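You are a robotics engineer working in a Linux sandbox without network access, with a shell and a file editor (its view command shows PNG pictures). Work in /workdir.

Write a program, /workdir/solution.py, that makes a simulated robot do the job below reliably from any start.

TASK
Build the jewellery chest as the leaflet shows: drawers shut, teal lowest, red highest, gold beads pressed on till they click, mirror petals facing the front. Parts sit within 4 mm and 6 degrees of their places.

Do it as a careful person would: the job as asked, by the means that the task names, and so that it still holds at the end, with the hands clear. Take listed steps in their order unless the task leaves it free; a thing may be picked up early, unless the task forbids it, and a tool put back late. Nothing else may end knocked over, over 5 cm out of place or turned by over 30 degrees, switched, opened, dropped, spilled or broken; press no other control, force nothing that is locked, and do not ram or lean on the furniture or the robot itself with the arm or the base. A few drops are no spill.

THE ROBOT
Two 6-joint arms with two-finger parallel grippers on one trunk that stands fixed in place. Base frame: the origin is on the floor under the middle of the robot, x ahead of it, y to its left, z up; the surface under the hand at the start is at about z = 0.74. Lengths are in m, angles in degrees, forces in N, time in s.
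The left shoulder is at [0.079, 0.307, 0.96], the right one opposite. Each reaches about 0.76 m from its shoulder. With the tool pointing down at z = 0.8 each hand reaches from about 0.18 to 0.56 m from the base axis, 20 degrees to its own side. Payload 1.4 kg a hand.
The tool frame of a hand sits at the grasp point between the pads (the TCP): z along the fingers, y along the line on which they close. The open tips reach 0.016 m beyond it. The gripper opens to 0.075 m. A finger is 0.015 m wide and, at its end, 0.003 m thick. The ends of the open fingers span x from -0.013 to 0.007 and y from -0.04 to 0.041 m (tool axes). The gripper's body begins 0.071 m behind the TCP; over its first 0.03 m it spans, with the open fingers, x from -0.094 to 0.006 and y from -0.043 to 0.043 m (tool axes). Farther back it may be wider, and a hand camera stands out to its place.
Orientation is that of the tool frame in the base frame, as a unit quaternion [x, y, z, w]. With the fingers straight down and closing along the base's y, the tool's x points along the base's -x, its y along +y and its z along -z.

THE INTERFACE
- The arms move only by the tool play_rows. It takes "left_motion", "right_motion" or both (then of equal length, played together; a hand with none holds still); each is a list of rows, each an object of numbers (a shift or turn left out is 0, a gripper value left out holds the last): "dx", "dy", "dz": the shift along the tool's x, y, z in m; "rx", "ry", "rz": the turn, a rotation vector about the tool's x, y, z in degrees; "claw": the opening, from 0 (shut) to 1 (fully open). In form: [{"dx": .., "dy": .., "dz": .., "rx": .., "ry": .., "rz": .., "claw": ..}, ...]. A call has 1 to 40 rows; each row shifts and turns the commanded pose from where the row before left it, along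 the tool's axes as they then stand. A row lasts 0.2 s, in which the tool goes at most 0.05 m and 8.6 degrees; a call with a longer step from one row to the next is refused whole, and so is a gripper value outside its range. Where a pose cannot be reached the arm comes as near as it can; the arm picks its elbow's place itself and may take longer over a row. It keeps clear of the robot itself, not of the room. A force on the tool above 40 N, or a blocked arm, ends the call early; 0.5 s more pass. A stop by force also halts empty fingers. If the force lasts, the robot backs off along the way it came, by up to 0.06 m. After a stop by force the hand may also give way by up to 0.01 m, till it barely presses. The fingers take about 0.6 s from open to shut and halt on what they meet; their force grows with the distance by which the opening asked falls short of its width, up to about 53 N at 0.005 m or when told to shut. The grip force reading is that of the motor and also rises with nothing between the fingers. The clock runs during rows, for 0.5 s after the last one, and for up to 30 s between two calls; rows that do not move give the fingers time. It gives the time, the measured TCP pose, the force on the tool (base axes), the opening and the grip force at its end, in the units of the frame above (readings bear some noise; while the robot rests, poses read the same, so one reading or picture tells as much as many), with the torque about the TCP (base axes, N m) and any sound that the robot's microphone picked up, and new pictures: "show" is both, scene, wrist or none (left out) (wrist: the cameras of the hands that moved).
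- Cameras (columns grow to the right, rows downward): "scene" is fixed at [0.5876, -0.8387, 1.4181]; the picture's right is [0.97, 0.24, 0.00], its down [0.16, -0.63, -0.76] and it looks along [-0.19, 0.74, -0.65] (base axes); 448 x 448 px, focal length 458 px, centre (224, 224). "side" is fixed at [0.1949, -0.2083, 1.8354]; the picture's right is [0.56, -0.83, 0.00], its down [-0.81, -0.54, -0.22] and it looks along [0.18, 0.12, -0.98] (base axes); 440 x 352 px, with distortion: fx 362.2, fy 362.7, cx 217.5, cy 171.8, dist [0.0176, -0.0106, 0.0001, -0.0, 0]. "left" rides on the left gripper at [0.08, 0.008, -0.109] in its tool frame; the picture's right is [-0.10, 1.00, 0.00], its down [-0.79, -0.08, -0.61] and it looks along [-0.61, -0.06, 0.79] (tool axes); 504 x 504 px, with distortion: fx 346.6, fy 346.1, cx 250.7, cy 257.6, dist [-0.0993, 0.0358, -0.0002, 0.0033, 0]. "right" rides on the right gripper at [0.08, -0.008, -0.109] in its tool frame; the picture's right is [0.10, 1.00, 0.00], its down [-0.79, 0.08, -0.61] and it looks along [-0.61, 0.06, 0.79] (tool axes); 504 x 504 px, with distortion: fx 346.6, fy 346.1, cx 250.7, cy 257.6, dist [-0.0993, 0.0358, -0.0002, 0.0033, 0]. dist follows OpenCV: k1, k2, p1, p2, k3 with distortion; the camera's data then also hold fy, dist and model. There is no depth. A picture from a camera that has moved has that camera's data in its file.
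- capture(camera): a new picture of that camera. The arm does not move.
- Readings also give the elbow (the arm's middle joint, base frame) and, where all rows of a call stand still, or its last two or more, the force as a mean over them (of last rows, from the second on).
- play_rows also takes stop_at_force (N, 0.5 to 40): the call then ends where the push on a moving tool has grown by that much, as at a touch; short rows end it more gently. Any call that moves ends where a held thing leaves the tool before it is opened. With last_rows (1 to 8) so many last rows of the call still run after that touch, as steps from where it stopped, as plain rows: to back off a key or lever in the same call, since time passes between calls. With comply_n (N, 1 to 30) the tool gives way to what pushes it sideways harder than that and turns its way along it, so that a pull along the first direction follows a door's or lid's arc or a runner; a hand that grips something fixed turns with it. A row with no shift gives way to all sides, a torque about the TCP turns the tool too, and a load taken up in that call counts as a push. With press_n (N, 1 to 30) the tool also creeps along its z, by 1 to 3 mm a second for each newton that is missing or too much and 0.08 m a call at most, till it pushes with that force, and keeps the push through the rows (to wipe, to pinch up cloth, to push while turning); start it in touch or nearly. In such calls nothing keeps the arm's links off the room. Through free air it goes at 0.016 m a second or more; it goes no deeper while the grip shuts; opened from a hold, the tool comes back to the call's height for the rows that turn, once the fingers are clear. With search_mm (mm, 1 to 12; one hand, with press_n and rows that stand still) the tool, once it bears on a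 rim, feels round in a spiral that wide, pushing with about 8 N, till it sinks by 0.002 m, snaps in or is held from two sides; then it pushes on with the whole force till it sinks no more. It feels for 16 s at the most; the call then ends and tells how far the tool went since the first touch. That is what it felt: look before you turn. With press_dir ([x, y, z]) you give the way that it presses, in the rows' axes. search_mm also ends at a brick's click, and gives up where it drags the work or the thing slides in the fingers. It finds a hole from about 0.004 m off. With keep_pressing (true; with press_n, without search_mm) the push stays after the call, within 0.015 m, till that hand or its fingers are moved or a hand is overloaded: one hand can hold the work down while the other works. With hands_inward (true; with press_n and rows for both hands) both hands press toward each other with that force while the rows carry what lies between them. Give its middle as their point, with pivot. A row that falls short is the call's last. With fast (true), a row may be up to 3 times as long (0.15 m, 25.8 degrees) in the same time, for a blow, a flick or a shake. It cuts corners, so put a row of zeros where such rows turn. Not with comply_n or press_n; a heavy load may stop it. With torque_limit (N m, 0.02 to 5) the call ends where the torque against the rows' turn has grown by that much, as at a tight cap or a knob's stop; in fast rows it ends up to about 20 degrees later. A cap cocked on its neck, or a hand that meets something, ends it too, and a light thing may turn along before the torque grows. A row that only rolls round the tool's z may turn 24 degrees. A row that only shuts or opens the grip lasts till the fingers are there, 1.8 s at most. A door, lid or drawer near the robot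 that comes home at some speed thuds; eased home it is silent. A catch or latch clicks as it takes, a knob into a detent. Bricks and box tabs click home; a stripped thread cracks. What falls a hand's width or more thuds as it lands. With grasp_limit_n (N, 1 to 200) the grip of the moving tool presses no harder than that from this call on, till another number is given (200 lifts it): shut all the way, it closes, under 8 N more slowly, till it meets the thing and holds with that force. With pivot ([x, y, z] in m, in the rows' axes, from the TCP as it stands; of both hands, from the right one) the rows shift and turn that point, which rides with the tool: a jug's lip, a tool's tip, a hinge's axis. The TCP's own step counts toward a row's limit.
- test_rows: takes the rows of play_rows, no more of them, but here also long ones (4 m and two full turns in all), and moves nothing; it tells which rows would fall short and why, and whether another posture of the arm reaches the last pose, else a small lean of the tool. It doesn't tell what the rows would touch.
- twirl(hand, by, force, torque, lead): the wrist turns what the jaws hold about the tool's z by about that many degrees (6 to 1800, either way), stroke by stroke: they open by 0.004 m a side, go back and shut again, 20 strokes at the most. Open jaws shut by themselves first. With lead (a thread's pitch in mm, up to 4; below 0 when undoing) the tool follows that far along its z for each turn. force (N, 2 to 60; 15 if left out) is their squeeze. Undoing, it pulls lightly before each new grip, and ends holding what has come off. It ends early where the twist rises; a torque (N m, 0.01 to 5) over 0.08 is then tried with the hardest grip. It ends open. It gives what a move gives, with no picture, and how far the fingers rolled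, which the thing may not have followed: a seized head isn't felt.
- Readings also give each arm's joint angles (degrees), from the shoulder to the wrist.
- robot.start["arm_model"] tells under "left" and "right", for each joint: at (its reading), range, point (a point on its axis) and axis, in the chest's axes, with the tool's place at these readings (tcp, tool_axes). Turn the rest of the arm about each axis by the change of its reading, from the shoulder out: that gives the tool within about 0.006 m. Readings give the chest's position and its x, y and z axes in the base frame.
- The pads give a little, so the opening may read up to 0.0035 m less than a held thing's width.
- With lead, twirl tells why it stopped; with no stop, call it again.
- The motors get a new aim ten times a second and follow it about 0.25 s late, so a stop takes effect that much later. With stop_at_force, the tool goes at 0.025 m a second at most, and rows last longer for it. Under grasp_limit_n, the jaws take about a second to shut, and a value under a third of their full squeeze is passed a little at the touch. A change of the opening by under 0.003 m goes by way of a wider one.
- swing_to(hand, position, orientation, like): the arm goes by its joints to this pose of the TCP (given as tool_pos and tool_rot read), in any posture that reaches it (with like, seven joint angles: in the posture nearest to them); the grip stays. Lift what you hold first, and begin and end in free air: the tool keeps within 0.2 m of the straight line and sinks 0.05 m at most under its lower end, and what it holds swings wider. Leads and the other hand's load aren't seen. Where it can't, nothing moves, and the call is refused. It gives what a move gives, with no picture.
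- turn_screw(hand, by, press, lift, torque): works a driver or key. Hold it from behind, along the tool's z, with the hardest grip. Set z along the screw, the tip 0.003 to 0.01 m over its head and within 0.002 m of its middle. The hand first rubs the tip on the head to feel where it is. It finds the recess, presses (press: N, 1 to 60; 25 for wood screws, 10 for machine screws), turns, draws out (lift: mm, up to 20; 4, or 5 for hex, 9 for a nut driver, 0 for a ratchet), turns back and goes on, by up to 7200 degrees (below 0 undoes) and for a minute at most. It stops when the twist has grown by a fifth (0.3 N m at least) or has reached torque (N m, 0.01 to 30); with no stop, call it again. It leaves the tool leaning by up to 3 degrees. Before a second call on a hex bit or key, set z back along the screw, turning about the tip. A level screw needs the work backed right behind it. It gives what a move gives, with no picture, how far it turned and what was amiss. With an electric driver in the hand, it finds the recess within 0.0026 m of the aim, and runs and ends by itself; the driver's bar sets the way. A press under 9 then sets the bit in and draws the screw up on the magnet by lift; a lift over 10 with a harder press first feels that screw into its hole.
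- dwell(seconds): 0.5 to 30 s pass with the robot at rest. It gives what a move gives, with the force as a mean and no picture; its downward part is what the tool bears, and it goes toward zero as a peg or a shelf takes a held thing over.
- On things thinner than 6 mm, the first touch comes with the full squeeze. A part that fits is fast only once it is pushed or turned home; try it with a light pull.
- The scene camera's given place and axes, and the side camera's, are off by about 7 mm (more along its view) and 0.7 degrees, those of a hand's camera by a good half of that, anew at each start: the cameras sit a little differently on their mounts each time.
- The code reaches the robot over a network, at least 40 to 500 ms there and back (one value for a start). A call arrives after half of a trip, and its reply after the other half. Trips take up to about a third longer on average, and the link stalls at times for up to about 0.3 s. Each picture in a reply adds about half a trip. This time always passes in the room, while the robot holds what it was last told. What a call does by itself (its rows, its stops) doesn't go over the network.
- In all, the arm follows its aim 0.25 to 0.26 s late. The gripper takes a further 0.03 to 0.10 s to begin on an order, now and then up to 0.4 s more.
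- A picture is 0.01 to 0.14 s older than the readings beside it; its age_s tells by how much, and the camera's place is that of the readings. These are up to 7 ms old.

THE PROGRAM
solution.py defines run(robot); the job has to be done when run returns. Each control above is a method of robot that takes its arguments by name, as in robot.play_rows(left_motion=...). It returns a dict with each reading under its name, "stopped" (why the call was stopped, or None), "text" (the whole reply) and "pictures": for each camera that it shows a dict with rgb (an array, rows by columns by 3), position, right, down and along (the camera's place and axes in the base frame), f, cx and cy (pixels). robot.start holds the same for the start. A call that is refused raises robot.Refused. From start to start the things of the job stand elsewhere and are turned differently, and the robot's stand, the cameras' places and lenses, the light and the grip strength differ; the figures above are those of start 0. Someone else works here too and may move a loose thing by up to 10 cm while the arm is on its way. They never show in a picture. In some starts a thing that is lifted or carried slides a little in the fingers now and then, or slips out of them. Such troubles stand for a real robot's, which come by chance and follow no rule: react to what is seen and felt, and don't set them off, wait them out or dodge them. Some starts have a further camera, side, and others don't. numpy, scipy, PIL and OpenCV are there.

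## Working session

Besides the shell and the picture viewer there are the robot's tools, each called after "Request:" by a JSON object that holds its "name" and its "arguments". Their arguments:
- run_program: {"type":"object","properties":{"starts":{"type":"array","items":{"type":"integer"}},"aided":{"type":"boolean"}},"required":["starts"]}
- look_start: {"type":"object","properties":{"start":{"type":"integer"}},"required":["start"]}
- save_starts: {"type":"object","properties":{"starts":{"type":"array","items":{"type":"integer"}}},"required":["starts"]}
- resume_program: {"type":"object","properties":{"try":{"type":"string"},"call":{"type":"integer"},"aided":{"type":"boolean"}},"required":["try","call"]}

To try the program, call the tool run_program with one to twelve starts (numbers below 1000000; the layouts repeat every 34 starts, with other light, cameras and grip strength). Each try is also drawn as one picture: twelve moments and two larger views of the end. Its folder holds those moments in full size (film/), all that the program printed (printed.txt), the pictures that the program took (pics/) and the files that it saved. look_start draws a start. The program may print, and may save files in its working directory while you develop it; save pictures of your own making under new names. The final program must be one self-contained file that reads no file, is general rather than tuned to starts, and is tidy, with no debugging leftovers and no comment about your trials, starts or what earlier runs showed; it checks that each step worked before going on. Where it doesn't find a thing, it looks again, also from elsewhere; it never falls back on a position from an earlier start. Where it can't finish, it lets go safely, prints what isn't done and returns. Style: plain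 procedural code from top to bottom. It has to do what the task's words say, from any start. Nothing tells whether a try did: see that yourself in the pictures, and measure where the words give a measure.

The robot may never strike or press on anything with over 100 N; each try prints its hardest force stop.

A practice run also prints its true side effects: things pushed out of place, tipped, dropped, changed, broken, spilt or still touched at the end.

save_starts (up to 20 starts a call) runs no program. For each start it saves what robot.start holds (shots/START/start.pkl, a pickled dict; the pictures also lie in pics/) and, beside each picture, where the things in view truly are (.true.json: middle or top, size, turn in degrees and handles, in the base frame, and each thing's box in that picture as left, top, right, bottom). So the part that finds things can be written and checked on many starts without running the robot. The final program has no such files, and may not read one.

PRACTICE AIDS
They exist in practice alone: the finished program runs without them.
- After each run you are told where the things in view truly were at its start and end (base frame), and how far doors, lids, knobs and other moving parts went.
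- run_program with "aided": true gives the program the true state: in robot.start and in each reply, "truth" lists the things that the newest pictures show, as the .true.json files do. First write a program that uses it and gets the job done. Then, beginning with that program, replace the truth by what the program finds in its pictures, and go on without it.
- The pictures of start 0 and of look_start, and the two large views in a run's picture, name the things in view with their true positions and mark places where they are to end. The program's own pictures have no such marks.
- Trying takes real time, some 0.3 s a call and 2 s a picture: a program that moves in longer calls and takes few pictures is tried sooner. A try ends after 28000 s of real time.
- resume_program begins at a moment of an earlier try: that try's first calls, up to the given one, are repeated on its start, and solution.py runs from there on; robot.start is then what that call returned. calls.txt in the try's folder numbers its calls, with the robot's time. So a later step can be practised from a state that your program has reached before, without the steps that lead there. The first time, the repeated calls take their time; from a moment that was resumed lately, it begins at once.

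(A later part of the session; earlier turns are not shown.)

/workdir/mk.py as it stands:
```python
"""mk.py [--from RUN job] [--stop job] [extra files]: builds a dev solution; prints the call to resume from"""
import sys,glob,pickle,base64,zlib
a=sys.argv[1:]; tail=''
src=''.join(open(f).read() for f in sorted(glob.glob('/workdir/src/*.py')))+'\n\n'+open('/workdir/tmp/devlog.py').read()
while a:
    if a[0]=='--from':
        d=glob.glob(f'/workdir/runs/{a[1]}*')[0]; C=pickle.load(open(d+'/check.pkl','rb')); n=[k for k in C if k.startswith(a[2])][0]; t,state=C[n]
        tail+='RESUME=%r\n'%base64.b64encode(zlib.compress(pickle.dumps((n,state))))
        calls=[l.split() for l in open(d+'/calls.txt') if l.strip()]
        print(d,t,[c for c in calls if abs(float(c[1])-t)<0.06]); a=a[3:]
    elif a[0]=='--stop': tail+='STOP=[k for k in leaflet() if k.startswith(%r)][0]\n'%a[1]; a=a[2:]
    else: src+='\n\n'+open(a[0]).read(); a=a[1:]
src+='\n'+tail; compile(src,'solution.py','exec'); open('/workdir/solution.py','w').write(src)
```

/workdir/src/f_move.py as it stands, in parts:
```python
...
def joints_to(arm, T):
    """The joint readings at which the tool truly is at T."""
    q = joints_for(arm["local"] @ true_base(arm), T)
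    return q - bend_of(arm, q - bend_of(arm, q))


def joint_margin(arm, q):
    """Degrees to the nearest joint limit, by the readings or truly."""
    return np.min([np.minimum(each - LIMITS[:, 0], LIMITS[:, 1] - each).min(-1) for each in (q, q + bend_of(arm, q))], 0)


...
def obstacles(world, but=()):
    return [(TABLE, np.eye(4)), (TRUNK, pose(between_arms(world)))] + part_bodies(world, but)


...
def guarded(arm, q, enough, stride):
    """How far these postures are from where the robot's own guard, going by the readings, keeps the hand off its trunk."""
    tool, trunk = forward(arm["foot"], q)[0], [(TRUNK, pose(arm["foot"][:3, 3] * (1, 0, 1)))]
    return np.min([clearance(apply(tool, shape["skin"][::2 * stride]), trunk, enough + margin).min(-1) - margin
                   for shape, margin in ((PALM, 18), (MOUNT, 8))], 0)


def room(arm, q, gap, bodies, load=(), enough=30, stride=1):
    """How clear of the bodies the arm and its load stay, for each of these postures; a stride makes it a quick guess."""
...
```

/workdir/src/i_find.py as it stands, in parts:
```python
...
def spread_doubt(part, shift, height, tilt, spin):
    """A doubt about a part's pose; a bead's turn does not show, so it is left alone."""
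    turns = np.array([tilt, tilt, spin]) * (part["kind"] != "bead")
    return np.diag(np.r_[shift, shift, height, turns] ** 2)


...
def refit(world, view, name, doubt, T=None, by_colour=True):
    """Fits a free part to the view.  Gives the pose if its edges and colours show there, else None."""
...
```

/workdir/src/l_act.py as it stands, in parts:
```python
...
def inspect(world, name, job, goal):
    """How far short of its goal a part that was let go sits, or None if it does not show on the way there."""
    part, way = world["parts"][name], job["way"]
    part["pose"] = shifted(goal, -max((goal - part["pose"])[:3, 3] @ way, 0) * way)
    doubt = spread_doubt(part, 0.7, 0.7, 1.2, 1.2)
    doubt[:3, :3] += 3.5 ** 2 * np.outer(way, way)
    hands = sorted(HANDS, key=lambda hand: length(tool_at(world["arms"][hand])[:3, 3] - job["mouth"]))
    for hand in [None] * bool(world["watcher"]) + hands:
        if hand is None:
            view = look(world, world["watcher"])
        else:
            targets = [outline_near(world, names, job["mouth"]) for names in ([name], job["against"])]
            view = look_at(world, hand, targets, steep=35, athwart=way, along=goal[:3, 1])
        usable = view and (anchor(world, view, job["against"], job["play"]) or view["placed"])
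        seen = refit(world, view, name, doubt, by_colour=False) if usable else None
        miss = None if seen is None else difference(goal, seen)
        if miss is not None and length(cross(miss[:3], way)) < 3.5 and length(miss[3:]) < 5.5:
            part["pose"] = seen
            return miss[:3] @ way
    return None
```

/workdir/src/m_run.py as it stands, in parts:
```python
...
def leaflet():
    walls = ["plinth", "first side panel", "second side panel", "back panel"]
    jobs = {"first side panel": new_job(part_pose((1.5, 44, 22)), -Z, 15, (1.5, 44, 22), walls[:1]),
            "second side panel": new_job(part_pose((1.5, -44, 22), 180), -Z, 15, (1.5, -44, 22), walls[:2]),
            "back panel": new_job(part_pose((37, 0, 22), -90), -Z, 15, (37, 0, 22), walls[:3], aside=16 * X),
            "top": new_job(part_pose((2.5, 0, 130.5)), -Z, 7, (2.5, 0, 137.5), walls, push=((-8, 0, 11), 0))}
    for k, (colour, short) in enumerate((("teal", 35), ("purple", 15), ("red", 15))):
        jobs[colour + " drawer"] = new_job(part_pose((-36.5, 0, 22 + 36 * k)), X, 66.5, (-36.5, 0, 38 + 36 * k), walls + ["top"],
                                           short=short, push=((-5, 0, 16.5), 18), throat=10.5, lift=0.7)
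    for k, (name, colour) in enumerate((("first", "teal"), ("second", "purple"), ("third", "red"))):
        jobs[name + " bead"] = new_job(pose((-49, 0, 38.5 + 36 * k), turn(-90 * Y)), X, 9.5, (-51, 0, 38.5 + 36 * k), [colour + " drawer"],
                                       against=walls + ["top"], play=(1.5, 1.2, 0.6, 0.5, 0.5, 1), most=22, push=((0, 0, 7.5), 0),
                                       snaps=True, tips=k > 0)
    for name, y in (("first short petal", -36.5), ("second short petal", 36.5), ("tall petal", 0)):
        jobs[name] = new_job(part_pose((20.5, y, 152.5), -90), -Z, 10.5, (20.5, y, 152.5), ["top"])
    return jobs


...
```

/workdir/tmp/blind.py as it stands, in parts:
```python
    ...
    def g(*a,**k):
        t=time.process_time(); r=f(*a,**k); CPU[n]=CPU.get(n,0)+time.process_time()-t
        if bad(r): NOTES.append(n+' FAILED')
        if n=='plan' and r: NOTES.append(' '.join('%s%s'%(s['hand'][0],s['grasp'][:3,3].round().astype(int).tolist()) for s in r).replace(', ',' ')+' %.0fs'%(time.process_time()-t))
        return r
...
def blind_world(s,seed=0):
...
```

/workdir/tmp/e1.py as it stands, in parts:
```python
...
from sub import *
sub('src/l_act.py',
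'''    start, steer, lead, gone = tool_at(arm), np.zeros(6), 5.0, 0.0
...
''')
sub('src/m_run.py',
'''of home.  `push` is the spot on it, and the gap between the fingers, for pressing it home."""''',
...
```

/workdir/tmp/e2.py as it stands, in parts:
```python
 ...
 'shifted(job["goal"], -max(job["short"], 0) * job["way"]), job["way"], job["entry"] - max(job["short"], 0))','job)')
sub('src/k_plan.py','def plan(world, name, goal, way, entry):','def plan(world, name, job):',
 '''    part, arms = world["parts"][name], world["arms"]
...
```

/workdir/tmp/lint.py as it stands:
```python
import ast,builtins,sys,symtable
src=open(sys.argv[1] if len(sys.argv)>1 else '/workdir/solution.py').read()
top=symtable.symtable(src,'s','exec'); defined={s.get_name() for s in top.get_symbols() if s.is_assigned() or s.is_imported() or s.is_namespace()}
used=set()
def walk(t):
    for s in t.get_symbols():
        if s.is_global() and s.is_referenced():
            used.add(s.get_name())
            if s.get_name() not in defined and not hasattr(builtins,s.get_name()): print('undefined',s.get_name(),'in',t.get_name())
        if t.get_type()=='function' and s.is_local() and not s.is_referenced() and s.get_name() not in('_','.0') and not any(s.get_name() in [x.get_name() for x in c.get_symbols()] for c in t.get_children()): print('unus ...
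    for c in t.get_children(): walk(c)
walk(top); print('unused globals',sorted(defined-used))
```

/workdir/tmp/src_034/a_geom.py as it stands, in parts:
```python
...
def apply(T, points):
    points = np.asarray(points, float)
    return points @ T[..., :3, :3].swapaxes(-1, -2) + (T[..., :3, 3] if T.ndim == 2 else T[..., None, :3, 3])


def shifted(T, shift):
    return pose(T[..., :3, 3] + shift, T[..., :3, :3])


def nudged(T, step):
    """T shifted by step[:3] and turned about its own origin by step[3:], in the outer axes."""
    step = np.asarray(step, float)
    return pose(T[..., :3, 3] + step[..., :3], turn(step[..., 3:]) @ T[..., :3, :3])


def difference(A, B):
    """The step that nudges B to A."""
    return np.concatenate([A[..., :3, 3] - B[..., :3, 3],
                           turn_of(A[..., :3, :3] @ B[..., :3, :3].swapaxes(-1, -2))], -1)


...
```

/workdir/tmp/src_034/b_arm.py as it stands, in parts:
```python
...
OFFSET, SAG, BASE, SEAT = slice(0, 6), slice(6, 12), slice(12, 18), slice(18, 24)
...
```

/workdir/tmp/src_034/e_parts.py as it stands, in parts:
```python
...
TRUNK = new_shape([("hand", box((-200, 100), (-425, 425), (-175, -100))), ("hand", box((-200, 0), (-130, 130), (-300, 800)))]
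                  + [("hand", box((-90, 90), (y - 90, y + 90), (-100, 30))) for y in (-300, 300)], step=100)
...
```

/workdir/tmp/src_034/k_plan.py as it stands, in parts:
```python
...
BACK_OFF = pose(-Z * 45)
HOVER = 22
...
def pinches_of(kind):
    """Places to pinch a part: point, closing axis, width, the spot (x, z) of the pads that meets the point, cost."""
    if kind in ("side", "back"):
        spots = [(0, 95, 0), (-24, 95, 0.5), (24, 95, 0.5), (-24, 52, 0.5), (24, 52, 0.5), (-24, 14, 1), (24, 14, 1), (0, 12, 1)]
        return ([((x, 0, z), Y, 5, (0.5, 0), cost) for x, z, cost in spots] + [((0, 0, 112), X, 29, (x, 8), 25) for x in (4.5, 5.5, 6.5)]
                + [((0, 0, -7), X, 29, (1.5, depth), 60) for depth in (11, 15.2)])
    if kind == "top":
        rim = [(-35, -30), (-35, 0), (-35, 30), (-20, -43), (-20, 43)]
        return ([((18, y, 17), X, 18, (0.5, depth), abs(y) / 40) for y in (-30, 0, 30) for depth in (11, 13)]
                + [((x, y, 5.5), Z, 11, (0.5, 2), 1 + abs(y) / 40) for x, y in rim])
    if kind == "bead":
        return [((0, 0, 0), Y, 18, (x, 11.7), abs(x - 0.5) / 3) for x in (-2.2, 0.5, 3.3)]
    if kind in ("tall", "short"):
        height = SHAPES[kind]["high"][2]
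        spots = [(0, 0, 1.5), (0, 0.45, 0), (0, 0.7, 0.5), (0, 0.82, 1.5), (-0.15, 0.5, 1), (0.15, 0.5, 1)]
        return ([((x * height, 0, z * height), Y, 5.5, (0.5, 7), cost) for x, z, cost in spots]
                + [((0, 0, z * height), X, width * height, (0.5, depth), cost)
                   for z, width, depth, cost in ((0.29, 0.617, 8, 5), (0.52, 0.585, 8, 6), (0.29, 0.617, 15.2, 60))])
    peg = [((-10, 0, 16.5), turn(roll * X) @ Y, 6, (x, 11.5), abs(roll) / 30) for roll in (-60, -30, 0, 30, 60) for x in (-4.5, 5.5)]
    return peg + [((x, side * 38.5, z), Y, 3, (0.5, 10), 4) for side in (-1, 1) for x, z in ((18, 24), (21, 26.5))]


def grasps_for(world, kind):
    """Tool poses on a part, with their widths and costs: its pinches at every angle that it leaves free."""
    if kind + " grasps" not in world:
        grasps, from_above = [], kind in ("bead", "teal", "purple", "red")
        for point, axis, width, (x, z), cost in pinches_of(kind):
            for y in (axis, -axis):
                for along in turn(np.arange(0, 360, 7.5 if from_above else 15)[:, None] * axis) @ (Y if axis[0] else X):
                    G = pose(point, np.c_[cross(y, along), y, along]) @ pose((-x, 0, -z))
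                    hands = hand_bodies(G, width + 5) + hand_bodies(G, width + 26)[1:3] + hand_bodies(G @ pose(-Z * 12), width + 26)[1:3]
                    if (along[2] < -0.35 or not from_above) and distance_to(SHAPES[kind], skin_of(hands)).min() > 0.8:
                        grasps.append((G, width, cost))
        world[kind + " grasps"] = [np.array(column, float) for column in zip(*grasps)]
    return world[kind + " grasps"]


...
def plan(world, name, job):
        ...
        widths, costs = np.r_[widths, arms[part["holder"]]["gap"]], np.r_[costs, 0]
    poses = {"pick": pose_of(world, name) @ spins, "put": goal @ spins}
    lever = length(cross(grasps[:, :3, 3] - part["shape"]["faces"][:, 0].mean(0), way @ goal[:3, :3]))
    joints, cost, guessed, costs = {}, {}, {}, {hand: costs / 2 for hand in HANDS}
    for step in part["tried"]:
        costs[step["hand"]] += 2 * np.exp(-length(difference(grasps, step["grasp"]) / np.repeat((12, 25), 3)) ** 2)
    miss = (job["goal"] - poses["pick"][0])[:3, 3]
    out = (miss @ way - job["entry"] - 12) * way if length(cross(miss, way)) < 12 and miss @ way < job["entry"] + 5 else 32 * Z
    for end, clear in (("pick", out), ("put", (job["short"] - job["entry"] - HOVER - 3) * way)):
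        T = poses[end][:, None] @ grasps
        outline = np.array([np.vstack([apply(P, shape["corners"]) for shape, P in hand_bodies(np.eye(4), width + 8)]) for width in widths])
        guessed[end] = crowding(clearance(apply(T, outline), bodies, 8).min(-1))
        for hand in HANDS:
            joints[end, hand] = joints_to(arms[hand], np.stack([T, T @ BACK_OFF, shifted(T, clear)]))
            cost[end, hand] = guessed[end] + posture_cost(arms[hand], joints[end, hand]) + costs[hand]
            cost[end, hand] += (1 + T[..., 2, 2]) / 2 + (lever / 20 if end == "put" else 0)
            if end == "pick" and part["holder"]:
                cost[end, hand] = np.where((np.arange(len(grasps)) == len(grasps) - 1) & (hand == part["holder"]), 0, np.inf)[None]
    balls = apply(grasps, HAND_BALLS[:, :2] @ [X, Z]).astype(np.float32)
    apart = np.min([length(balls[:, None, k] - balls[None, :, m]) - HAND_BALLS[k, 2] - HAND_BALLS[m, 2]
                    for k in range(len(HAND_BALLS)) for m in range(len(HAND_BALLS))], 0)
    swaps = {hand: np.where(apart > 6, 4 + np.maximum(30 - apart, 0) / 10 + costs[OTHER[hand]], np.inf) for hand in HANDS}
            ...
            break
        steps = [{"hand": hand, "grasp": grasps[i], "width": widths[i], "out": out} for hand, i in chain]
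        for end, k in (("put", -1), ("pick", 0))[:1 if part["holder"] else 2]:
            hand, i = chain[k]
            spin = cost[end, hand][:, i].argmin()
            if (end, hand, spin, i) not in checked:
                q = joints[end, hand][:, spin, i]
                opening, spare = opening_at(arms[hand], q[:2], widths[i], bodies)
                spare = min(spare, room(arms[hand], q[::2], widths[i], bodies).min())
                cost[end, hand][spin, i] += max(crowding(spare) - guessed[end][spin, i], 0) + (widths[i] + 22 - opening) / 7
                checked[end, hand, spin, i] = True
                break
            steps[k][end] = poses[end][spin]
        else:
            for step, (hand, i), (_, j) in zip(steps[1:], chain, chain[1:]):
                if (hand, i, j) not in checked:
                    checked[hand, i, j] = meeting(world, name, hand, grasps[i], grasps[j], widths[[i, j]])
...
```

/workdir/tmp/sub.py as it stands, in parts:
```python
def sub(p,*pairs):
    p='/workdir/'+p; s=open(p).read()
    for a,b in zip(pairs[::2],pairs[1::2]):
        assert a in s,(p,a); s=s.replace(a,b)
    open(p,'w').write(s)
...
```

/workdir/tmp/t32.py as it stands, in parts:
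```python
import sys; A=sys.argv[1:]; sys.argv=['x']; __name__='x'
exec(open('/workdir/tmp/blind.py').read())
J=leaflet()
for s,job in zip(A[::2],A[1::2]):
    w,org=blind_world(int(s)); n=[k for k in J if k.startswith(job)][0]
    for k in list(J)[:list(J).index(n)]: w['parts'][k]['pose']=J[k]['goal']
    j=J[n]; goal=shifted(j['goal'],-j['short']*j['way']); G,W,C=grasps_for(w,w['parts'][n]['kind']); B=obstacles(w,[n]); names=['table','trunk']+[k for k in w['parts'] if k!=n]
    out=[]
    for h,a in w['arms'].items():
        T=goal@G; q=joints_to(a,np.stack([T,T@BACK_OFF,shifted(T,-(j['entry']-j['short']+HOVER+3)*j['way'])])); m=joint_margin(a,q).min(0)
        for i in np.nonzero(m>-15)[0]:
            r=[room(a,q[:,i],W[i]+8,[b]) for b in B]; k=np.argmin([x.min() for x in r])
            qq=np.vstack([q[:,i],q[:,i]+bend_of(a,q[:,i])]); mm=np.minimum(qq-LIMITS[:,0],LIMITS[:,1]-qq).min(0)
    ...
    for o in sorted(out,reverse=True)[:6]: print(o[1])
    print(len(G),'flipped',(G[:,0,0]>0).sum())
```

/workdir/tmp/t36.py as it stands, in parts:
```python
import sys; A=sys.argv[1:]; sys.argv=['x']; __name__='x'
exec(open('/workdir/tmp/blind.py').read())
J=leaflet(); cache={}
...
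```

```bash
cd /workdir; export OMP_NUM_THREADS=1; python tmp/t31.py 1 purple 1 teal 6 purple | cut -c1-170; python tmp/t32.py 1 purple
```

```text
1 purple drawer 141 ok iters 24 meetings 1 1
  finite {'left': (5, 20), 'right': (39, 15)}
  finite {'left': (5, 5), 'right': (39, 9)}
  put left [-22.   0.  18.] [ 0.9  0.  -0.5] [-0.5  0.  -0.9] 0.6 partners 26
  put left [-22.   0.  20.] [ 0.8  0.  -0.6] [-0.6  0.  -0.8] 0.6 partners 18
  put left [-21.   0.  21.] [ 0.7  0.  -0.7] [-0.7  0.  -0.7] 0.6 partners 12
  put left [-21.   0.  23.] [ 0.6  0.  -0.8] [-0.8  0.  -0.6] 0.6 partners 6
  put right [-22.   0.  18.] [ 0.9  0.  -0.5] [-0.5  0.  -0.9] 0.6 partners 26
  put right [-22.   0.  20.] [ 0.8  0.  -0.6] [-0.6  0.  -0.8] 0.6 partners 18
  put right [-22.   1.  18.] [ 0.9 -0.2 -0.4] [-0.5 -0.4 -0.8] 1.1 partners 50
  put right [-22.   2.  19.] [ 0.8 -0.3 -0.5] [-0.6 -0.4 -0.7] 1.1 partners 46
    ('r', [18, -38, 34], [0.0, 0.0, -1.0], [-18, 8, 21], [0.3, -0.8, -0.5], True)
    ('r', [18, -38, 34], [0.0, 0.0, -1.0], [-18, 8, 21], [0.3, -0.8, -0.5], True)
1 teal drawer 141 ok iters 42 meetings 2 2
  finite {'left': (7, 25), 'right': (42, 19)}
  finite {'left': (5, 4), 'right': (42, 4)}
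  put left [14. 38. 34.] [ 0.7  0.  -0.7] [-0.7  0.  -0.7] 9.3 partners 19
  put left [ 14. -38.  34.] [ 0.7  0.  -0.7] [-0.7  0.  -0.7] 9.3 partners 19
  put left [ 12. -38.  32.] [ 0.6  0.  -0.8] [-0.8  0.  -0.6] 15.6 partners 19
  put left [12. 38. 32.] [ 0.6  0.  -0.8] [-0.8  0.  -0.6] 15.6 partners 19
  put right [13. 38. 33.] [ 0.8  0.  -0.6] [-0.6  0.  -0.8] 5.0 partners 23
  put right [ 13. -38.  33.] [ 0.8  0.  -0.6] [-0.6  0.  -0.8] 5.0 partners 23
  put right [-22.   0.  18.] [ 0.9  0.  -0.5] [-0.5  0.  -0.9] 7.9 partners 26
  put right [-22.   1.  18.] [ 0.9 -0.2 -0.4] [-0.5 -0.4 -0.8] 8.4 partners 50
    ('r', [18, -38, 34], [0.0, 0.0, -1.0], [-15, 10, 22], [-0.0, -0.9, -0.5], True)
    ('l', [-15, 10, 22], [-0.0, -0.9, -0.5], [13, -38, 33], [0.8, 0.0, -0.6], True)
    ('r', [18, -38, 34], [0.0, 0.0, -1.0], [-15, 10, 22], [-0.0, -0.9, -0.5], True)
    ('l', [-15, 10, 22], [-0.0, -0.9, -0.5], [13, -38, 33], [0.8, 0.0, -0.6], True)
6 purple drawer 141 ok iters 24 meetings 1 1
  finite {'left': (1, 21), 'right': (39, 13)}
  finite {'left': (1, 6), 'right': (39, 8)}
  put left [-22.   0.  18.] [ 0.9  0.  -0.5] [-0.5  0.  -0.9] 0.6 partners 26
  put left [-22.   0.  20.] [ 0.8  0.  -0.6] [-0.6  0.  -0.8] 0.6 partners 18
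  put left [-21.   0.  21.] [ 0.7  0.  -0.7] [-0.7  0.  -0.7] 0.6 partners 12
  put left [-21.   0.  23.] [ 0.6  0.  -0.8] [-0.8  0.  -0.6] 0.6 partners 6
  put right [-22.   0.  20.] [ 0.8  0.  -0.6] [-0.6  0.  -0.8] 0.6 partners 18
  put right [-22.   1.  18.] [ 0.9 -0.2 -0.4] [-0.5 -0.4 -0.8] 1.1 partners 50
  put right [-22.   2.  19.] [ 0.8 -0.3 -0.5] [-0.6 -0.4 -0.7] 1.1 partners 46
  put right [-21.   4.  19.] [ 0.7 -0.6 -0.4] [-0.7 -0.6 -0.4] 1.7 partners 61
    ('r', [18, -38, 34], [0.0, 0.0, -1.0], [-17, 9, 22], [0.1, -0.9, -0.5], True)
    ('r', [18, -38, 34], [0.0, 0.0, -1.0], [-17, 9, 22], [0.1, -0.9, -0.5], True)
l w6 z[ 0.26 -0.84 -0.48] x[1.  0.2 0.1] m5(j6) r6 trunk@2
l w6 z[ 0.13 -0.86 -0.5 ] x[1.  0.1 0.1] m0(j6) r13 tall petal@1
l w6 z[ 0.38 -0.46 -0.8 ] x[0.9 0.2 0.3] m-1(j6) r1 trunk@2
l w6 z[ 0.38  0.   -0.92] x[0.9 0.  0.4] m-3(j6) r2 trunk@2
l w6 z[ 0.5   0.   -0.87] x[0.9 0.  0.5] m-2(j6) r-3 trunk@2
l w6 z[ 0.26  0.   -0.97] x[1.  0.  0.3] m-4(j6) r11 trunk@2
141 flipped 81
```

```bash
cd /workdir; export OMP_NUM_THREADS=1; cat > tmp/t37.py <<'EOF'
"put options: t37.py job start..."
import sys; A=sys.argv[1:]; sys.argv=['x']; __name__='x'
exec(open('/workdir/tmp/blind.py').read())
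J=leaflet(); cache={}
for s in map(int,A[1:]):
    w,org=blind_world(s%34,seed=s); w.update(cache); n=[k for k in J if k.startswith(A[0])][0]
    for k in list(J)[:list(J).index(n)]: w['parts'][k]['pose']=J[k]['goal']
    j=J[n]; goal=shifted(j['goal'],-j['short']*j['way']); G,W,C=grasps_for(w,w['parts'][n]['kind']); B=obstacles(w,[n]); B2=[b for b in B if b[0] is not TRUNK]
    out=[]
    for h,a in w['arms'].items():
        T=goal@G; q=joints_to(a,np.stack([T,T@BACK_OFF,shifted(T,-(j['entry']-j['short']+HOVER+3)*j['way'])])); m=joint_margin(a,q).min(0)
        for i in np.nonzero(m>0)[0]:
            r=room(a,q[:,i],W[i]+8,B2); g=guarded(a,q[:,i],30,1); t=room(a,q[:,i],W[i]+8,[(dict(TRUNK),B[1][1])])
            out.append((min(m[i],r.min(),g.min(),t.min()),'  %s w%d z%s m%.0f parts%s guard%s trunk%s'%(h[0],W[i],T[i][:3,2].round(2),m[i],r.round(),g.round(),t.round())))
    print(s,org,[a['error'][OFFSET].round(1) for a in w['arms'].values()])
    for o in sorted(out,reverse=True)[:4]: print(o[1])
    cache={k:v for k,v in w.items() if 'grasps' in k}
EOF
python tmp/t37.py purple 1 35 69 6 | sed 's/  */ /g'; python tmp/t37.py teal 1 35 69 6| sed 's/  */ /g'
```

```text
1 [ 453. -100. 748.] [array([ 0.1, -0.4, -0.3, -8.5, 3.6, 3.4]), array([-0.2, 0.6, 0.2, -1.9, 2. , -0.9])]
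 l w6 z[ 0.13 -0.86 -0.5 ] m0 parts[19. 13. 29.] guard[30. 30. 6.] trunk[30. 30. 30.]
 l w6 z[ 0.26 -0.84 -0.48] m5 parts[18. 15. 30.] guard[30. 30. -2.] trunk[30. 30. 18.]
 r w3 z[ 0.71 0. -0.71] m28 parts[-4. 11. 30.] guard[30. 30. 6.] trunk[30. 30. 14.]
 r w3 z[ 0.71 0. -0.71] m43 parts[-4. 11. 30.] guard[30. 30. 7.] trunk[30. 30. 14.]
35 [ 453. -100. 748.] [array([-0.8, -0.2, -0.2, -0.8, 2.2, 0.4]), array([ 0.3, 0. , -0.7, 0.6, 1.5, 0.4])]
 l w6 z[ 0.26 -0.84 -0.48] m5 parts[18. 15. 30.] guard[30. 30. 8.] trunk[30. 30. 18.]
 l w6 z[ 0.5 -0.43 -0.75] m1 parts[17. 30. 30.] guard[30. 30. 1.] trunk[30. 30. 17.]
 l w6 z[ 0.13 -0.86 -0.5 ] m0 parts[19. 13. 29.] guard[30. 30. 26.] trunk[30. 30. 30.]
 r w3 z[ 0.71 0. -0.71] m28 parts[-4. 11. 30.] guard[30. 30. 8.] trunk[30. 30. 14.]
69 [ 453. -100. 748.] [array([-0.1, -0.8, 0.7, -1.6, 2.8, -4.4]), array([ 0.3, -0. , 0.6, -2.9, 0.5, 4.6])]
 l w6 z[ 0.26 -0.84 -0.48] m1 parts[18. 15. 30.] guard[30. 30. 7.] trunk[30. 30. 18.]
 r w3 z[ 0.71 0. -0.71] m28 parts[-4. 11. 30.] guard[30. 30. 5.] trunk[30. 30. 14.]
 r w3 z[ 0.71 0. -0.71] m43 parts[-4. 11. 30.] guard[30. 30. 6.] trunk[30. 30. 14.]
 l w3 z[ 0.71 0. -0.71] m49 parts[-4. 11. 30.] guard[30. 30. 1.] trunk[30. 30. 14.]
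6 [ 453. -150. 748.] [array([-0. , 0.8, 0.6, 2.5, 3.2, -3.6]), array([-0.4, -1.1, -0.1, 3.5, -0. , 1.5])]
 l w6 z[ 0.26 -0.84 -0.48] m5 parts[18. 15. 30.] guard[30. 30. 14.] trunk[30. 30. 18.]
 l w6 z[ 0.13 -0.86 -0.5 ] m1 parts[19. 13. 29.] guard[30. 30. 25.] trunk[30. 30. 30.]
 l w6 z[ 0.5 -0.43 -0.75] m0 parts[17. 30. 30.] guard[30. 30. 2.] trunk[30. 29. 13.]
 l w6 z[ 0.38 -0.8 -0.46] m8 parts[18. 13. 30.] guard[30. 30. -4.] trunk[30. 30. 4.]
1 [ 453. -100. 748.] [array([ 0.1, -0.4, -0.3, -8.5, 3.6, 3.4]), array([-0.2, 0.6, 0.2, -1.9, 2. , -0.9])]
 r w3 z[ 0.79 0. -0.61] m35 parts[ 6. 30. 30.] guard[30. 26. 6.] trunk[30. 30. 12.]
 r w3 z[ 0.79 0. -0.61] m19 parts[ 6. 30. 30.] guard[30. 26. 5.] trunk[30. 23. 11.]
 r w3 z[ 0.71 0. -0.71] m25 parts[-2. 30. 30.] guard[30. 30. 7.] trunk[30. 30. 14.]
 r w3 z[ 0.71 0. -0.71] m40 parts[-2. 30. 30.] guard[30. 30. 7.] trunk[30. 30. 14.]
35 [ 453. -100. 748.] [array([-0.8, -0.2, -0.2, -0.8, 2.2, 0.4]), array([ 0.3, 0. , -0.7, 0.6, 1.5, 0.4])]
 r w3 z[ 0.79 0. -0.61] m19 parts[ 6. 30. 30.] guard[30. 27. 6.] trunk[30. 23. 11.]
 r w3 z[ 0.79 0. -0.61] m34 parts[ 6. 30. 30.] guard[30. 28. 7.] trunk[30. 30. 12.]
 l w3 z[ 0.79 0. -0.61] m40 parts[ 6. 30. 30.] guard[30. 26. 5.] trunk[30. 30. 12.]
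 l w3 z[ 0.79 0. -0.61] m42 parts[ 6. 30. 30.] guard[30. 25. 4.] trunk[30. 30. 12.]
69 [ 453. -100. 748.] [array([-0.1, -0.8, 0.7, -1.6, 2.8, -4.4]), array([ 0.3, -0. , 0.6, -2.9, 0.5, 4.6])]
 r w3 z[ 0.79 0. -0.61] m35 parts[ 6. 30. 30.] guard[30. 25. 4.] trunk[30. 30. 12.]
 r w3 z[ 0.79 0. -0.61] m19 parts[ 6. 30. 30.] guard[30. 24. 3.] trunk[30. 23. 11.]
 l w3 z[ 0.79 0. -0.61] m42 parts[ 6. 30. 30.] guard[30. 20. -1.] trunk[30. 30. 12.]
 l w3 z[ 0.79 0. -0.61] m40 parts[ 6. 30. 30.] guard[30. 19. -2.] trunk[30. 30. 12.]
6 [ 453. -150. 748.] [array([-0. , 0.8, 0.6, 2.5, 3.2, -3.6]), array([-0.4, -1.1, -0.1, 3.5, -0. , 1.5])]
 r w3 z[ 0.79 0. -0.61] m24 parts[ 6. 30. 30.] guard[30. 30. 10.] trunk[30. 30. 12.]
 l w3 z[ 0.79 0. -0.61] m41 parts[ 6. 30. 30.] guard[30. 26. 4.] trunk[30. 30. 12.]
 l w3 z[ 0.79 0. -0.61] m16 parts[ 6. 30. 30.] guard[30. 24. 3.] trunk[30. 30. 12.]
 l w6 z[ 0.38 -0.46 -0.8 ] m0 parts[15. 30. 27.] guard[30. 30. 4.] trunk[30. 30. 4.]
```

```bash
cd /workdir; export OMP_NUM_THREADS=1; python - <<'EOF'
import sys; sys.path.insert(0,'/workdir/tmp')
from sub import *
sub('src/m_run.py','(("teal", 35), ("purple", 15), ("red", 15))','(("teal", 35), ("purple", 27), ("red", 15))',
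'short=short, push=((-5, 0, 16.5), 18), throat=10.5, lift=0.7)','aside=(8 * X + 10 * Z) * (k < 2), short=short, push=((-5, 0, 16.5), 18), throat=10.5, lift=0.7)')
sub('src/k_plan.py','''("put", (job["short"] - job["entry"] - HOVER - 3) * way))''','''("put", job["aside"] + (job["short"] - job["entry"] - HOVER - 3) * way))''')
sub('tmp/t37.py',"shifted(T,-(j['entry']","shifted(T,j['aside']-(j['entry']")
EOF
(python tmp/t37.py purple 1 69 6 | sed 's/  */ /g' > tmp/o1.txt;  python tmp/t37.py red 1 69 | sed 's/  */ /g' >> tmp/o1.txt) & python tmp/t37.py teal 1 69 6| sed 's/  */ /g' > tmp/o2.txt; wait; cat tmp/o1.txt tmp/o2.txt
```

```text
1 [ 453. -100. 748.] [array([ 0.1, -0.4, -0.3, -8.5, 3.6, 3.4]), array([-0.2, 0.6, 0.2, -1.9, 2. , -0.9])]
 l w6 z[ 0.26 -0.84 -0.48] m6 parts[22. 13. 30.] guard[30. 30. 6.] trunk[30. 30. 26.]
 l w6 z[ 0.13 -0.86 -0.5 ] m1 parts[20. 13. 29.] guard[30. 30. 14.] trunk[30. 30. 30.]
 l w6 z[ 0.38 -0.46 -0.8 ] m0 parts[30. 30. 30.] guard[30. 30. -1.] trunk[30. 30. 27.]
 r w3 z[ 0.79 0. -0.61] m24 parts[-2. 26. 30.] guard[30. 30. 13.] trunk[30. 30. 20.]
69 [ 453. -100. 748.] [array([-0.1, -0.8, 0.7, -1.6, 2.8, -4.4]), array([ 0.3, -0. , 0.6, -2.9, 0.5, 4.6])]
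 l w6 z[ 0.26 -0.84 -0.48] m2 parts[22. 13. 30.] guard[30. 30. 15.] trunk[30. 30. 26.]
 l w6 z[ 0.38 -0.8 -0.46] m5 parts[23. 13. 30.] guard[30. 30. 0.] trunk[30. 30. 13.]
 r w3 z[ 0.79 0. -0.61] m24 parts[-2. 26. 30.] guard[30. 30. 11.] trunk[30. 30. 20.]
 r w3 z[ 0.79 0. -0.61] m39 parts[-2. 26. 30.] guard[30. 30. 12.] trunk[30. 30. 20.]
6 [ 453. -150. 748.] [array([-0. , 0.8, 0.6, 2.5, 3.2, -3.6]), array([-0.4, -1.1, -0.1, 3.5, -0. , 1.5])]
 l w6 z[ 0.38 -0.8 -0.46] m8 parts[23. 13. 30.] guard[30. 30. 6.] trunk[27. 30. 12.]
 l w6 z[ 0.26 -0.84 -0.48] m6 parts[22. 13. 30.] guard[30. 30. 22.] trunk[30. 30. 26.]
 l w6 z[ 0.61 0. -0.79] m22 parts[17. 30. 30.] guard[30. 28. 4.] trunk[30. 30. 3.]
 l w6 z[ 0.13 -0.86 -0.5 ] m2 parts[20. 13. 29.] guard[30. 30. 30.] trunk[30. 30. 30.]
1 [ 453. -100. 748.] [array([ 0.1, -0.4, -0.3, -8.5, 3.6, 3.4]), array([-0.2, 0.6, 0.2, -1.9, 2. , -0.9])]
 r w6 z[ 0.61 0. -0.79] m39 parts[13. 30. 30.] guard[30. 30. 17.] trunk[30. 30. 22.]
 l w6 z[ 0.61 0. -0.79] m33 parts[13. 30. 30.] guard[30. 30. 19.] trunk[30. 30. 22.]
 r w6 z[ 0.61 -0.4 -0.69] m35 parts[11. 30. 30.] guard[30. 30. 13.] trunk[30. 30. 9.]
 l w6 z[ 0.61 -0.4 -0.69] m51 parts[11. 30. 30.] guard[30. 30. 8.] trunk[30. 30. 9.]
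69 [ 453. -100. 748.] [array([-0.1, -0.8, 0.7, -1.6, 2.8, -4.4]), array([ 0.3, -0. , 0.6, -2.9, 0.5, 4.6])]
 r w6 z[ 0.61 0. -0.79] m39 parts[13. 30. 30.] guard[30. 30. 18.] trunk[30. 30. 22.]
 l w6 z[ 0.61 0. -0.79] m37 parts[13. 30. 30.] guard[30. 30. 18.] trunk[30. 30. 22.]
 r w6 z[ 0.61 -0.4 -0.69] m34 parts[11. 30. 30.] guard[30. 30. 21.] trunk[30. 30. 9.]
 l w6 z[ 0.61 -0.4 -0.69] m55 parts[11. 30. 30.] guard[30. 30. 6.] trunk[30. 30. 9.]
1 [ 453. -100. 748.] [array([ 0.1, -0.4, -0.3, -8.5, 3.6, 3.4]), array([-0.2, 0.6, 0.2, -1.9, 2. , -0.9])]
 r w3 z[ 0.79 0. -0.61] m21 parts[ 6. 30. 30.] guard[30. 26. 13.] trunk[30. 23. 13.]
 r w3 z[ 0.79 0. -0.61] m36 parts[ 6. 30. 30.] guard[30. 26. 14.] trunk[30. 30. 20.]
 l w6 z[ 0.38 -0.46 -0.8 ] m1 parts[15. 30. 30.] guard[30. 27. -1.] trunk[30. 30. 14.]
 l w6 z[ 0.26 -0.84 -0.48] m7 parts[10. -2. 20.] guard[30. 30. 4.] trunk[26. 30. 11.]
69 [ 453. -100. 748.] [array([-0.1, -0.8, 0.7, -1.6, 2.8, -4.4]), array([ 0.3, -0. , 0.6, -2.9, 0.5, 4.6])]
 r w3 z[ 0.79 0. -0.61] m21 parts[ 6. 30. 30.] guard[30. 24. 11.] trunk[30. 23. 13.]
 r w3 z[ 0.79 0. -0.61] m36 parts[ 6. 30. 30.] guard[30. 25. 12.] trunk[30. 30. 20.]
 l w3 z[ 0.79 0. -0.61] m43 parts[ 6. 30. 30.] guard[30. 20. 7.] trunk[30. 30. 20.]
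 l w3 z[ 0.79 0. -0.61] m40 parts[ 6. 30. 30.] guard[30. 19. 6.] trunk[30. 30. 20.]
6 [ 453. -150. 748.] [array([-0. , 0.8, 0.6, 2.5, 3.2, -3.6]), array([-0.4, -1.1, -0.1, 3.5, -0. , 1.5])]
 r w3 z[ 0.79 0. -0.61] m26 parts[ 6. 30. 30.] guard[30. 30. 18.] trunk[30. 30. 20.]
 l w3 z[ 0.79 0. -0.61] m41 parts[ 6. 30. 30.] guard[30. 26. 12.] trunk[30. 30. 20.]
 l w3 z[ 0.79 0. -0.61] m16 parts[ 6. 30. 30.] guard[30. 24. 11.] trunk[30. 30. 20.]
 r w3 z[ 0.79 0. -0.61] m13 parts[ 6. 30. 30.] guard[30. 30. 20.] trunk[24. 9. 2.]
```

```bash
cd /workdir; export OMP_NUM_THREADS=1; python - <<'EOF'
import sys; sys.path.insert(0,'/workdir/tmp')
from sub import *
sub('src/m_run.py','("purple", 27)','("purple", 15)')
sub('src/k_plan.py','''    for end, clear in (("pick", out), ("put", job["aside"] + (job["short"] - job["entry"] - HOVER - 3) * way)):
''','''    outside = (job["short"] - job["entry"]) * way
    for end, clear in (("pick", [out]), ("put", [outside - 14 * way, outside + job["aside"] - (HOVER + 3) * way])):
''','np.stack([T, T @ BACK_OFF, shifted(T, clear)]))','np.stack([T @ BACK_OFF, T] + [shifted(T, shift) for shift in clear]))',
'room(arms[hand], q[::2], widths[i], bodies)','room(arms[hand], q[1:], widths[i], bodies)',
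'for roll in (-60, -30, 0, 30, 60)','for roll in (-75, -60, -30, 0, 30, 60, 75)','along[2] < -0.35 or not from_above','along[2] < (-0.35 if kind == "bead" else -0.2) or not from_above')
sub('tmp/t37.py',"np.stack([T,T@BACK_OFF,","np.stack([T,T@BACK_OFF,shifted(T,-(j['entry']-j['short']+14)*j['way']),")
EOF
(python tmp/t37.py purple 1 69 6 | sed 's/  */ /g' > tmp/o1.txt) & python tmp/t37.py teal 1 69 6| sed 's/  */ /g' > tmp/o2.txt; wait; cat tmp/o1.txt tmp/o2.txt
```

```text
1 [ 453. -100. 748.] [array([ 0.1, -0.4, -0.3, -8.5, 3.6, 3.4]), array([-0.2, 0.6, 0.2, -1.9, 2. , -0.9])]
 l w6 z[ 0.26 -0.84 -0.48] m5 parts[18. 15. 30. 30.] guard[30. 30. 8. 6.] trunk[30. 30. 24. 26.]
 l w6 z[ 0.13 -0.86 -0.5 ] m0 parts[19. 13. 22. 29.] guard[30. 30. 17. 14.] trunk[30. 30. 30. 30.]
 r w6 z[ 0.61 0. -0.79] m36 parts[ 8. 30. 30. 30.] guard[30. 30. -4. -2.] trunk[30. 30. 2. 3.]
 r w3 z[ 0.71 0. -0.71] m30 parts[-4. 11. 30. 30.] guard[30. 30. 17. 14.] trunk[30. 30. 25. 22.]
69 [ 453. -100. 748.] [array([-0.1, -0.8, 0.7, -1.6, 2.8, -4.4]), array([ 0.3, -0. , 0.6, -2.9, 0.5, 4.6])]
 l w6 z[ 0.26 -0.84 -0.48] m1 parts[18. 15. 30. 30.] guard[30. 30. 18. 15.] trunk[30. 30. 24. 26.]
 r w6 z[ 0.61 0. -0.79] m36 parts[ 8. 30. 30. 30.] guard[30. 30. -3. -2.] trunk[30. 30. 2. 3.]
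 r w3 z[ 0.71 0. -0.71] m30 parts[-4. 11. 30. 30.] guard[30. 30. 16. 12.] trunk[30. 30. 25. 22.]
 r w3 z[ 0.71 0. -0.71] m44 parts[-4. 11. 30. 30.] guard[30. 30. 17. 13.] trunk[30. 30. 25. 22.]
6 [ 453. -150. 748.] [array([-0. , 0.8, 0.6, 2.5, 3.2, -3.6]), array([-0.4, -1.1, -0.1, 3.5, -0. , 1.5])]
 l w6 z[ 0.38 -0.8 -0.46] m8 parts[18. 13. 30. 30.] guard[30. 30. 5. 6.] trunk[30. 30. 9. 12.]
 l w6 z[ 0.26 -0.84 -0.48] m5 parts[18. 15. 30. 30.] guard[30. 30. 20. 22.] trunk[30. 30. 23. 26.]
 l w6 z[ 0.61 -0.4 -0.69] m1 parts[17. 30. 30. 30.] guard[30. 30. 4. 1.] trunk[30. 23. 10. 10.]
 l w6 z[ 0.13 -0.86 -0.5 ] m1 parts[19. 13. 22. 29.] guard[30. 30. 30. 30.] trunk[30. 30. 30. 30.]
1 [ 453. -100. 748.] [array([ 0.1, -0.4, -0.3, -8.5, 3.6, 3.4]), array([-0.2, 0.6, 0.2, -1.9, 2. , -0.9])]
 r w3 z[ 0.79 0. -0.61] m21 parts[ 6. 30. 30. 30.] guard[30. 26. 16. 13.] trunk[30. 23. 14. 13.]
 r w3 z[ 0.79 0. -0.61] m36 parts[ 6. 30. 30. 30.] guard[30. 26. 17. 14.] trunk[30. 30. 23. 20.]
 l w6 z[ 0.38 -0.46 -0.8 ] m1 parts[15. 30. 27. 30.] guard[30. 27. -1. -1.] trunk[30. 30. 14. 14.]
 l w6 z[ 0.26 -0.84 -0.48] m7 parts[10. -2. 12. 20.] guard[30. 30. 7. 4.] trunk[26. 30. 6. 11.]
69 [ 453. -100. 748.] [array([-0.1, -0.8, 0.7, -1.6, 2.8, -4.4]), array([ 0.3, -0. , 0.6, -2.9, 0.5, 4.6])]
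 r w3 z[ 0.79 0. -0.61] m21 parts[ 6. 30. 30. 30.] guard[30. 24. 14. 11.] trunk[30. 23. 14. 13.]
 r w3 z[ 0.79 0. -0.61] m36 parts[ 6. 30. 30. 30.] guard[30. 25. 15. 12.] trunk[30. 30. 23. 20.]
 l w3 z[ 0.79 0. -0.61] m43 parts[ 6. 30. 30. 30.] guard[30. 20. 10. 7.] trunk[30. 30. 23. 20.]
 l w3 z[ 0.79 0. -0.61] m40 parts[ 6. 30. 30. 30.] guard[30. 19. 10. 6.] trunk[30. 30. 23. 20.]
6 [ 453. -150. 748.] [array([-0. , 0.8, 0.6, 2.5, 3.2, -3.6]), array([-0.4, -1.1, -0.1, 3.5, -0. , 1.5])]
 r w3 z[ 0.79 0. -0.61] m26 parts[ 6. 30. 30. 30.] guard[30. 30. 21. 18.] trunk[30. 30. 23. 20.]
 l w3 z[ 0.79 0. -0.61] m41 parts[ 6. 30. 30. 30.] guard[30. 26. 16. 12.] trunk[30. 30. 23. 20.]
 l w3 z[ 0.79 0. -0.61] m16 parts[ 6. 30. 30. 30.] guard[30. 24. 14. 11.] trunk[30. 30. 23. 20.]
 r w3 z[ 0.79 0. -0.61] m13 parts[ 6. 30. 30. 30.] guard[30. 30. 23. 20.] trunk[24. 9. 1. 2.]
```

```bash
cd /workdir; export OMP_NUM_THREADS=1; python - <<'EOF'
import sys; sys.path.insert(0,'/workdir/tmp')
from sub import *
sub('src/m_run.py','("purple", 15)','("purple", 35)')
sub('src/k_plan.py','for roll in (-75, -60, -30, 0, 30, 60, 75)','for roll in (-60, -30, 0, 30, 60)','along[2] < (-0.35 if kind == "bead" else -0.2) or not from_above','along[2] < -0.35 or not from_above')
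sub('src/l_act.py','''    doubt = spread_doubt(part, 0.7, 0.7, 1.2, 1.2)
    doubt[:3, :3] += 3.5 ** 2 * np.outer(way, way)
''','''    # A drawer that stands out may droop.
    droop = np.array([0, 0, -1.6, 0, -2.3, 0]) * (job["short"] > 0) * (goal - part["pose"])[0, 3] / 35
    doubt = spread_doubt(part, 0.7, 0.7, 1.2, 1.2) + np.outer(droop, droop)
    doubt[:3, :3] += 3.5 ** 2 * np.outer(way, way)
''','''        seen = refit(world, view, name, doubt, by_colour=False) if usable else None
        miss = None if seen is None else difference(goal, seen)
''','''        seen = refit(world, view, name, doubt, by_colour=False) if usable else None
        miss = None if seen is None else difference(nudged(goal, droop), seen)
''')
EOF
(python tmp/plans.py 1 35 69 103 6 40 53 65 27 30 > tmp/o1.txt 2>&1 & python tmp/plans.py 0 2 4 7 10 12 17 23 24 32 > tmp/o2.txt 2>&1; wait); cat tmp/o1.txt tmp/o2.txt | sed 's/  */ /g'; python - <<'EOF'
exec(open('/workdir/dev.py').read())
print(apply(nudged(np.eye(4),[0,0,0,0,-4.6,0]),[[40,0,0]]))
EOF
```

```text
1 [ 453. -100.] l rl rlr lrlr rlr r r r r r R R rlr
35 [ 453. -100.] l rl rlr lrlr rl r r r r r r R rlr
69 [ 453. -100.] l rl rlr lrlr rl r r r r r R R rlr
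103 [ 453. -100.] l rl rlr lrlr rl r r r r r R R rlr
6 [ 453. -150.] r rl r lrlr rl r r r r r r R r
40 [ 453. -150.] r rl r lrlr rl r r r r r r R r
53 [ 453. -150.] r rl r lrlr rl r r r r r r R r
65 [ 453. -150.] r rl r lrlr rl r r r r r R R r
27 [ 453. -100.] l rl rlr lrlr rl r r r r r R R rlr
30 [ 453. -100.] l rl rlr lrlr rl r r r r r r R rlr
0 [ 503. -150.] r lr rlr lrl rl r r r r r R R l
2 [ 503. -100.] l lr rlr lrl rl r r r r r R l l
4 [ 553. -150.] r lr rlR lrl r r r r r r R l lrl
7 [503. -50.] l lr lrL lr r r r r r r R R rlr
10 [553. 0.] l lr lrL lr r r r r r r lrl lrl l
12 [553. 100.] l lr lrL lr r r r r r r lrl L rlr
17 [503. 0.] l lr lrL lr l r r r r r lrl l l
23 [553. -50.] l lr lrL lr r r r r r r lrl lrl l
24 [503. 50.] l lr lrL lr l r r r r r lrl l l
32 [ 453. -100.] l rl rlr lrlr rl r r r r r R R rlr
[[39.87  0.    3.21]]
```

```bash
cd /workdir; export OMP_NUM_THREADS=1; sed -i 's/^TRIES=3/TRIES=4/' tmp/devlog.py; (python tmp/blind.py 1 -f teal > tmp/o1.txt 2>&1 & python tmp/blind.py 7 -f back > tmp/o2.txt 2>&1; wait); cat tmp/o1.txt tmp/o2.txt; python mk.py; python tmp/lint.py | grep undefined
```

```text
1 [ 453. -100.  748.] [-393.  100.  212.] robot 604s looks 57 cpu {'travel': 47, 'viewpoint': 33, 'plan': 25, 'steady': 4}
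   teal drawer        ok r[18 -38 34] l[-15 10 22] r[13 -38 33] 4s | look_aslant FAILED
7 [503. -50. 748.] [-443.   50.  212.] robot 665s looks 64 cpu {'travel': 37, 'viewpoint': 34, 'plan': 26, 'steady': 4}
   top                ok l[18 -3 30] r[-19 44 6] l[-37 0 6] 4s | look_aslant FAILED
undefined RESUME in run
```

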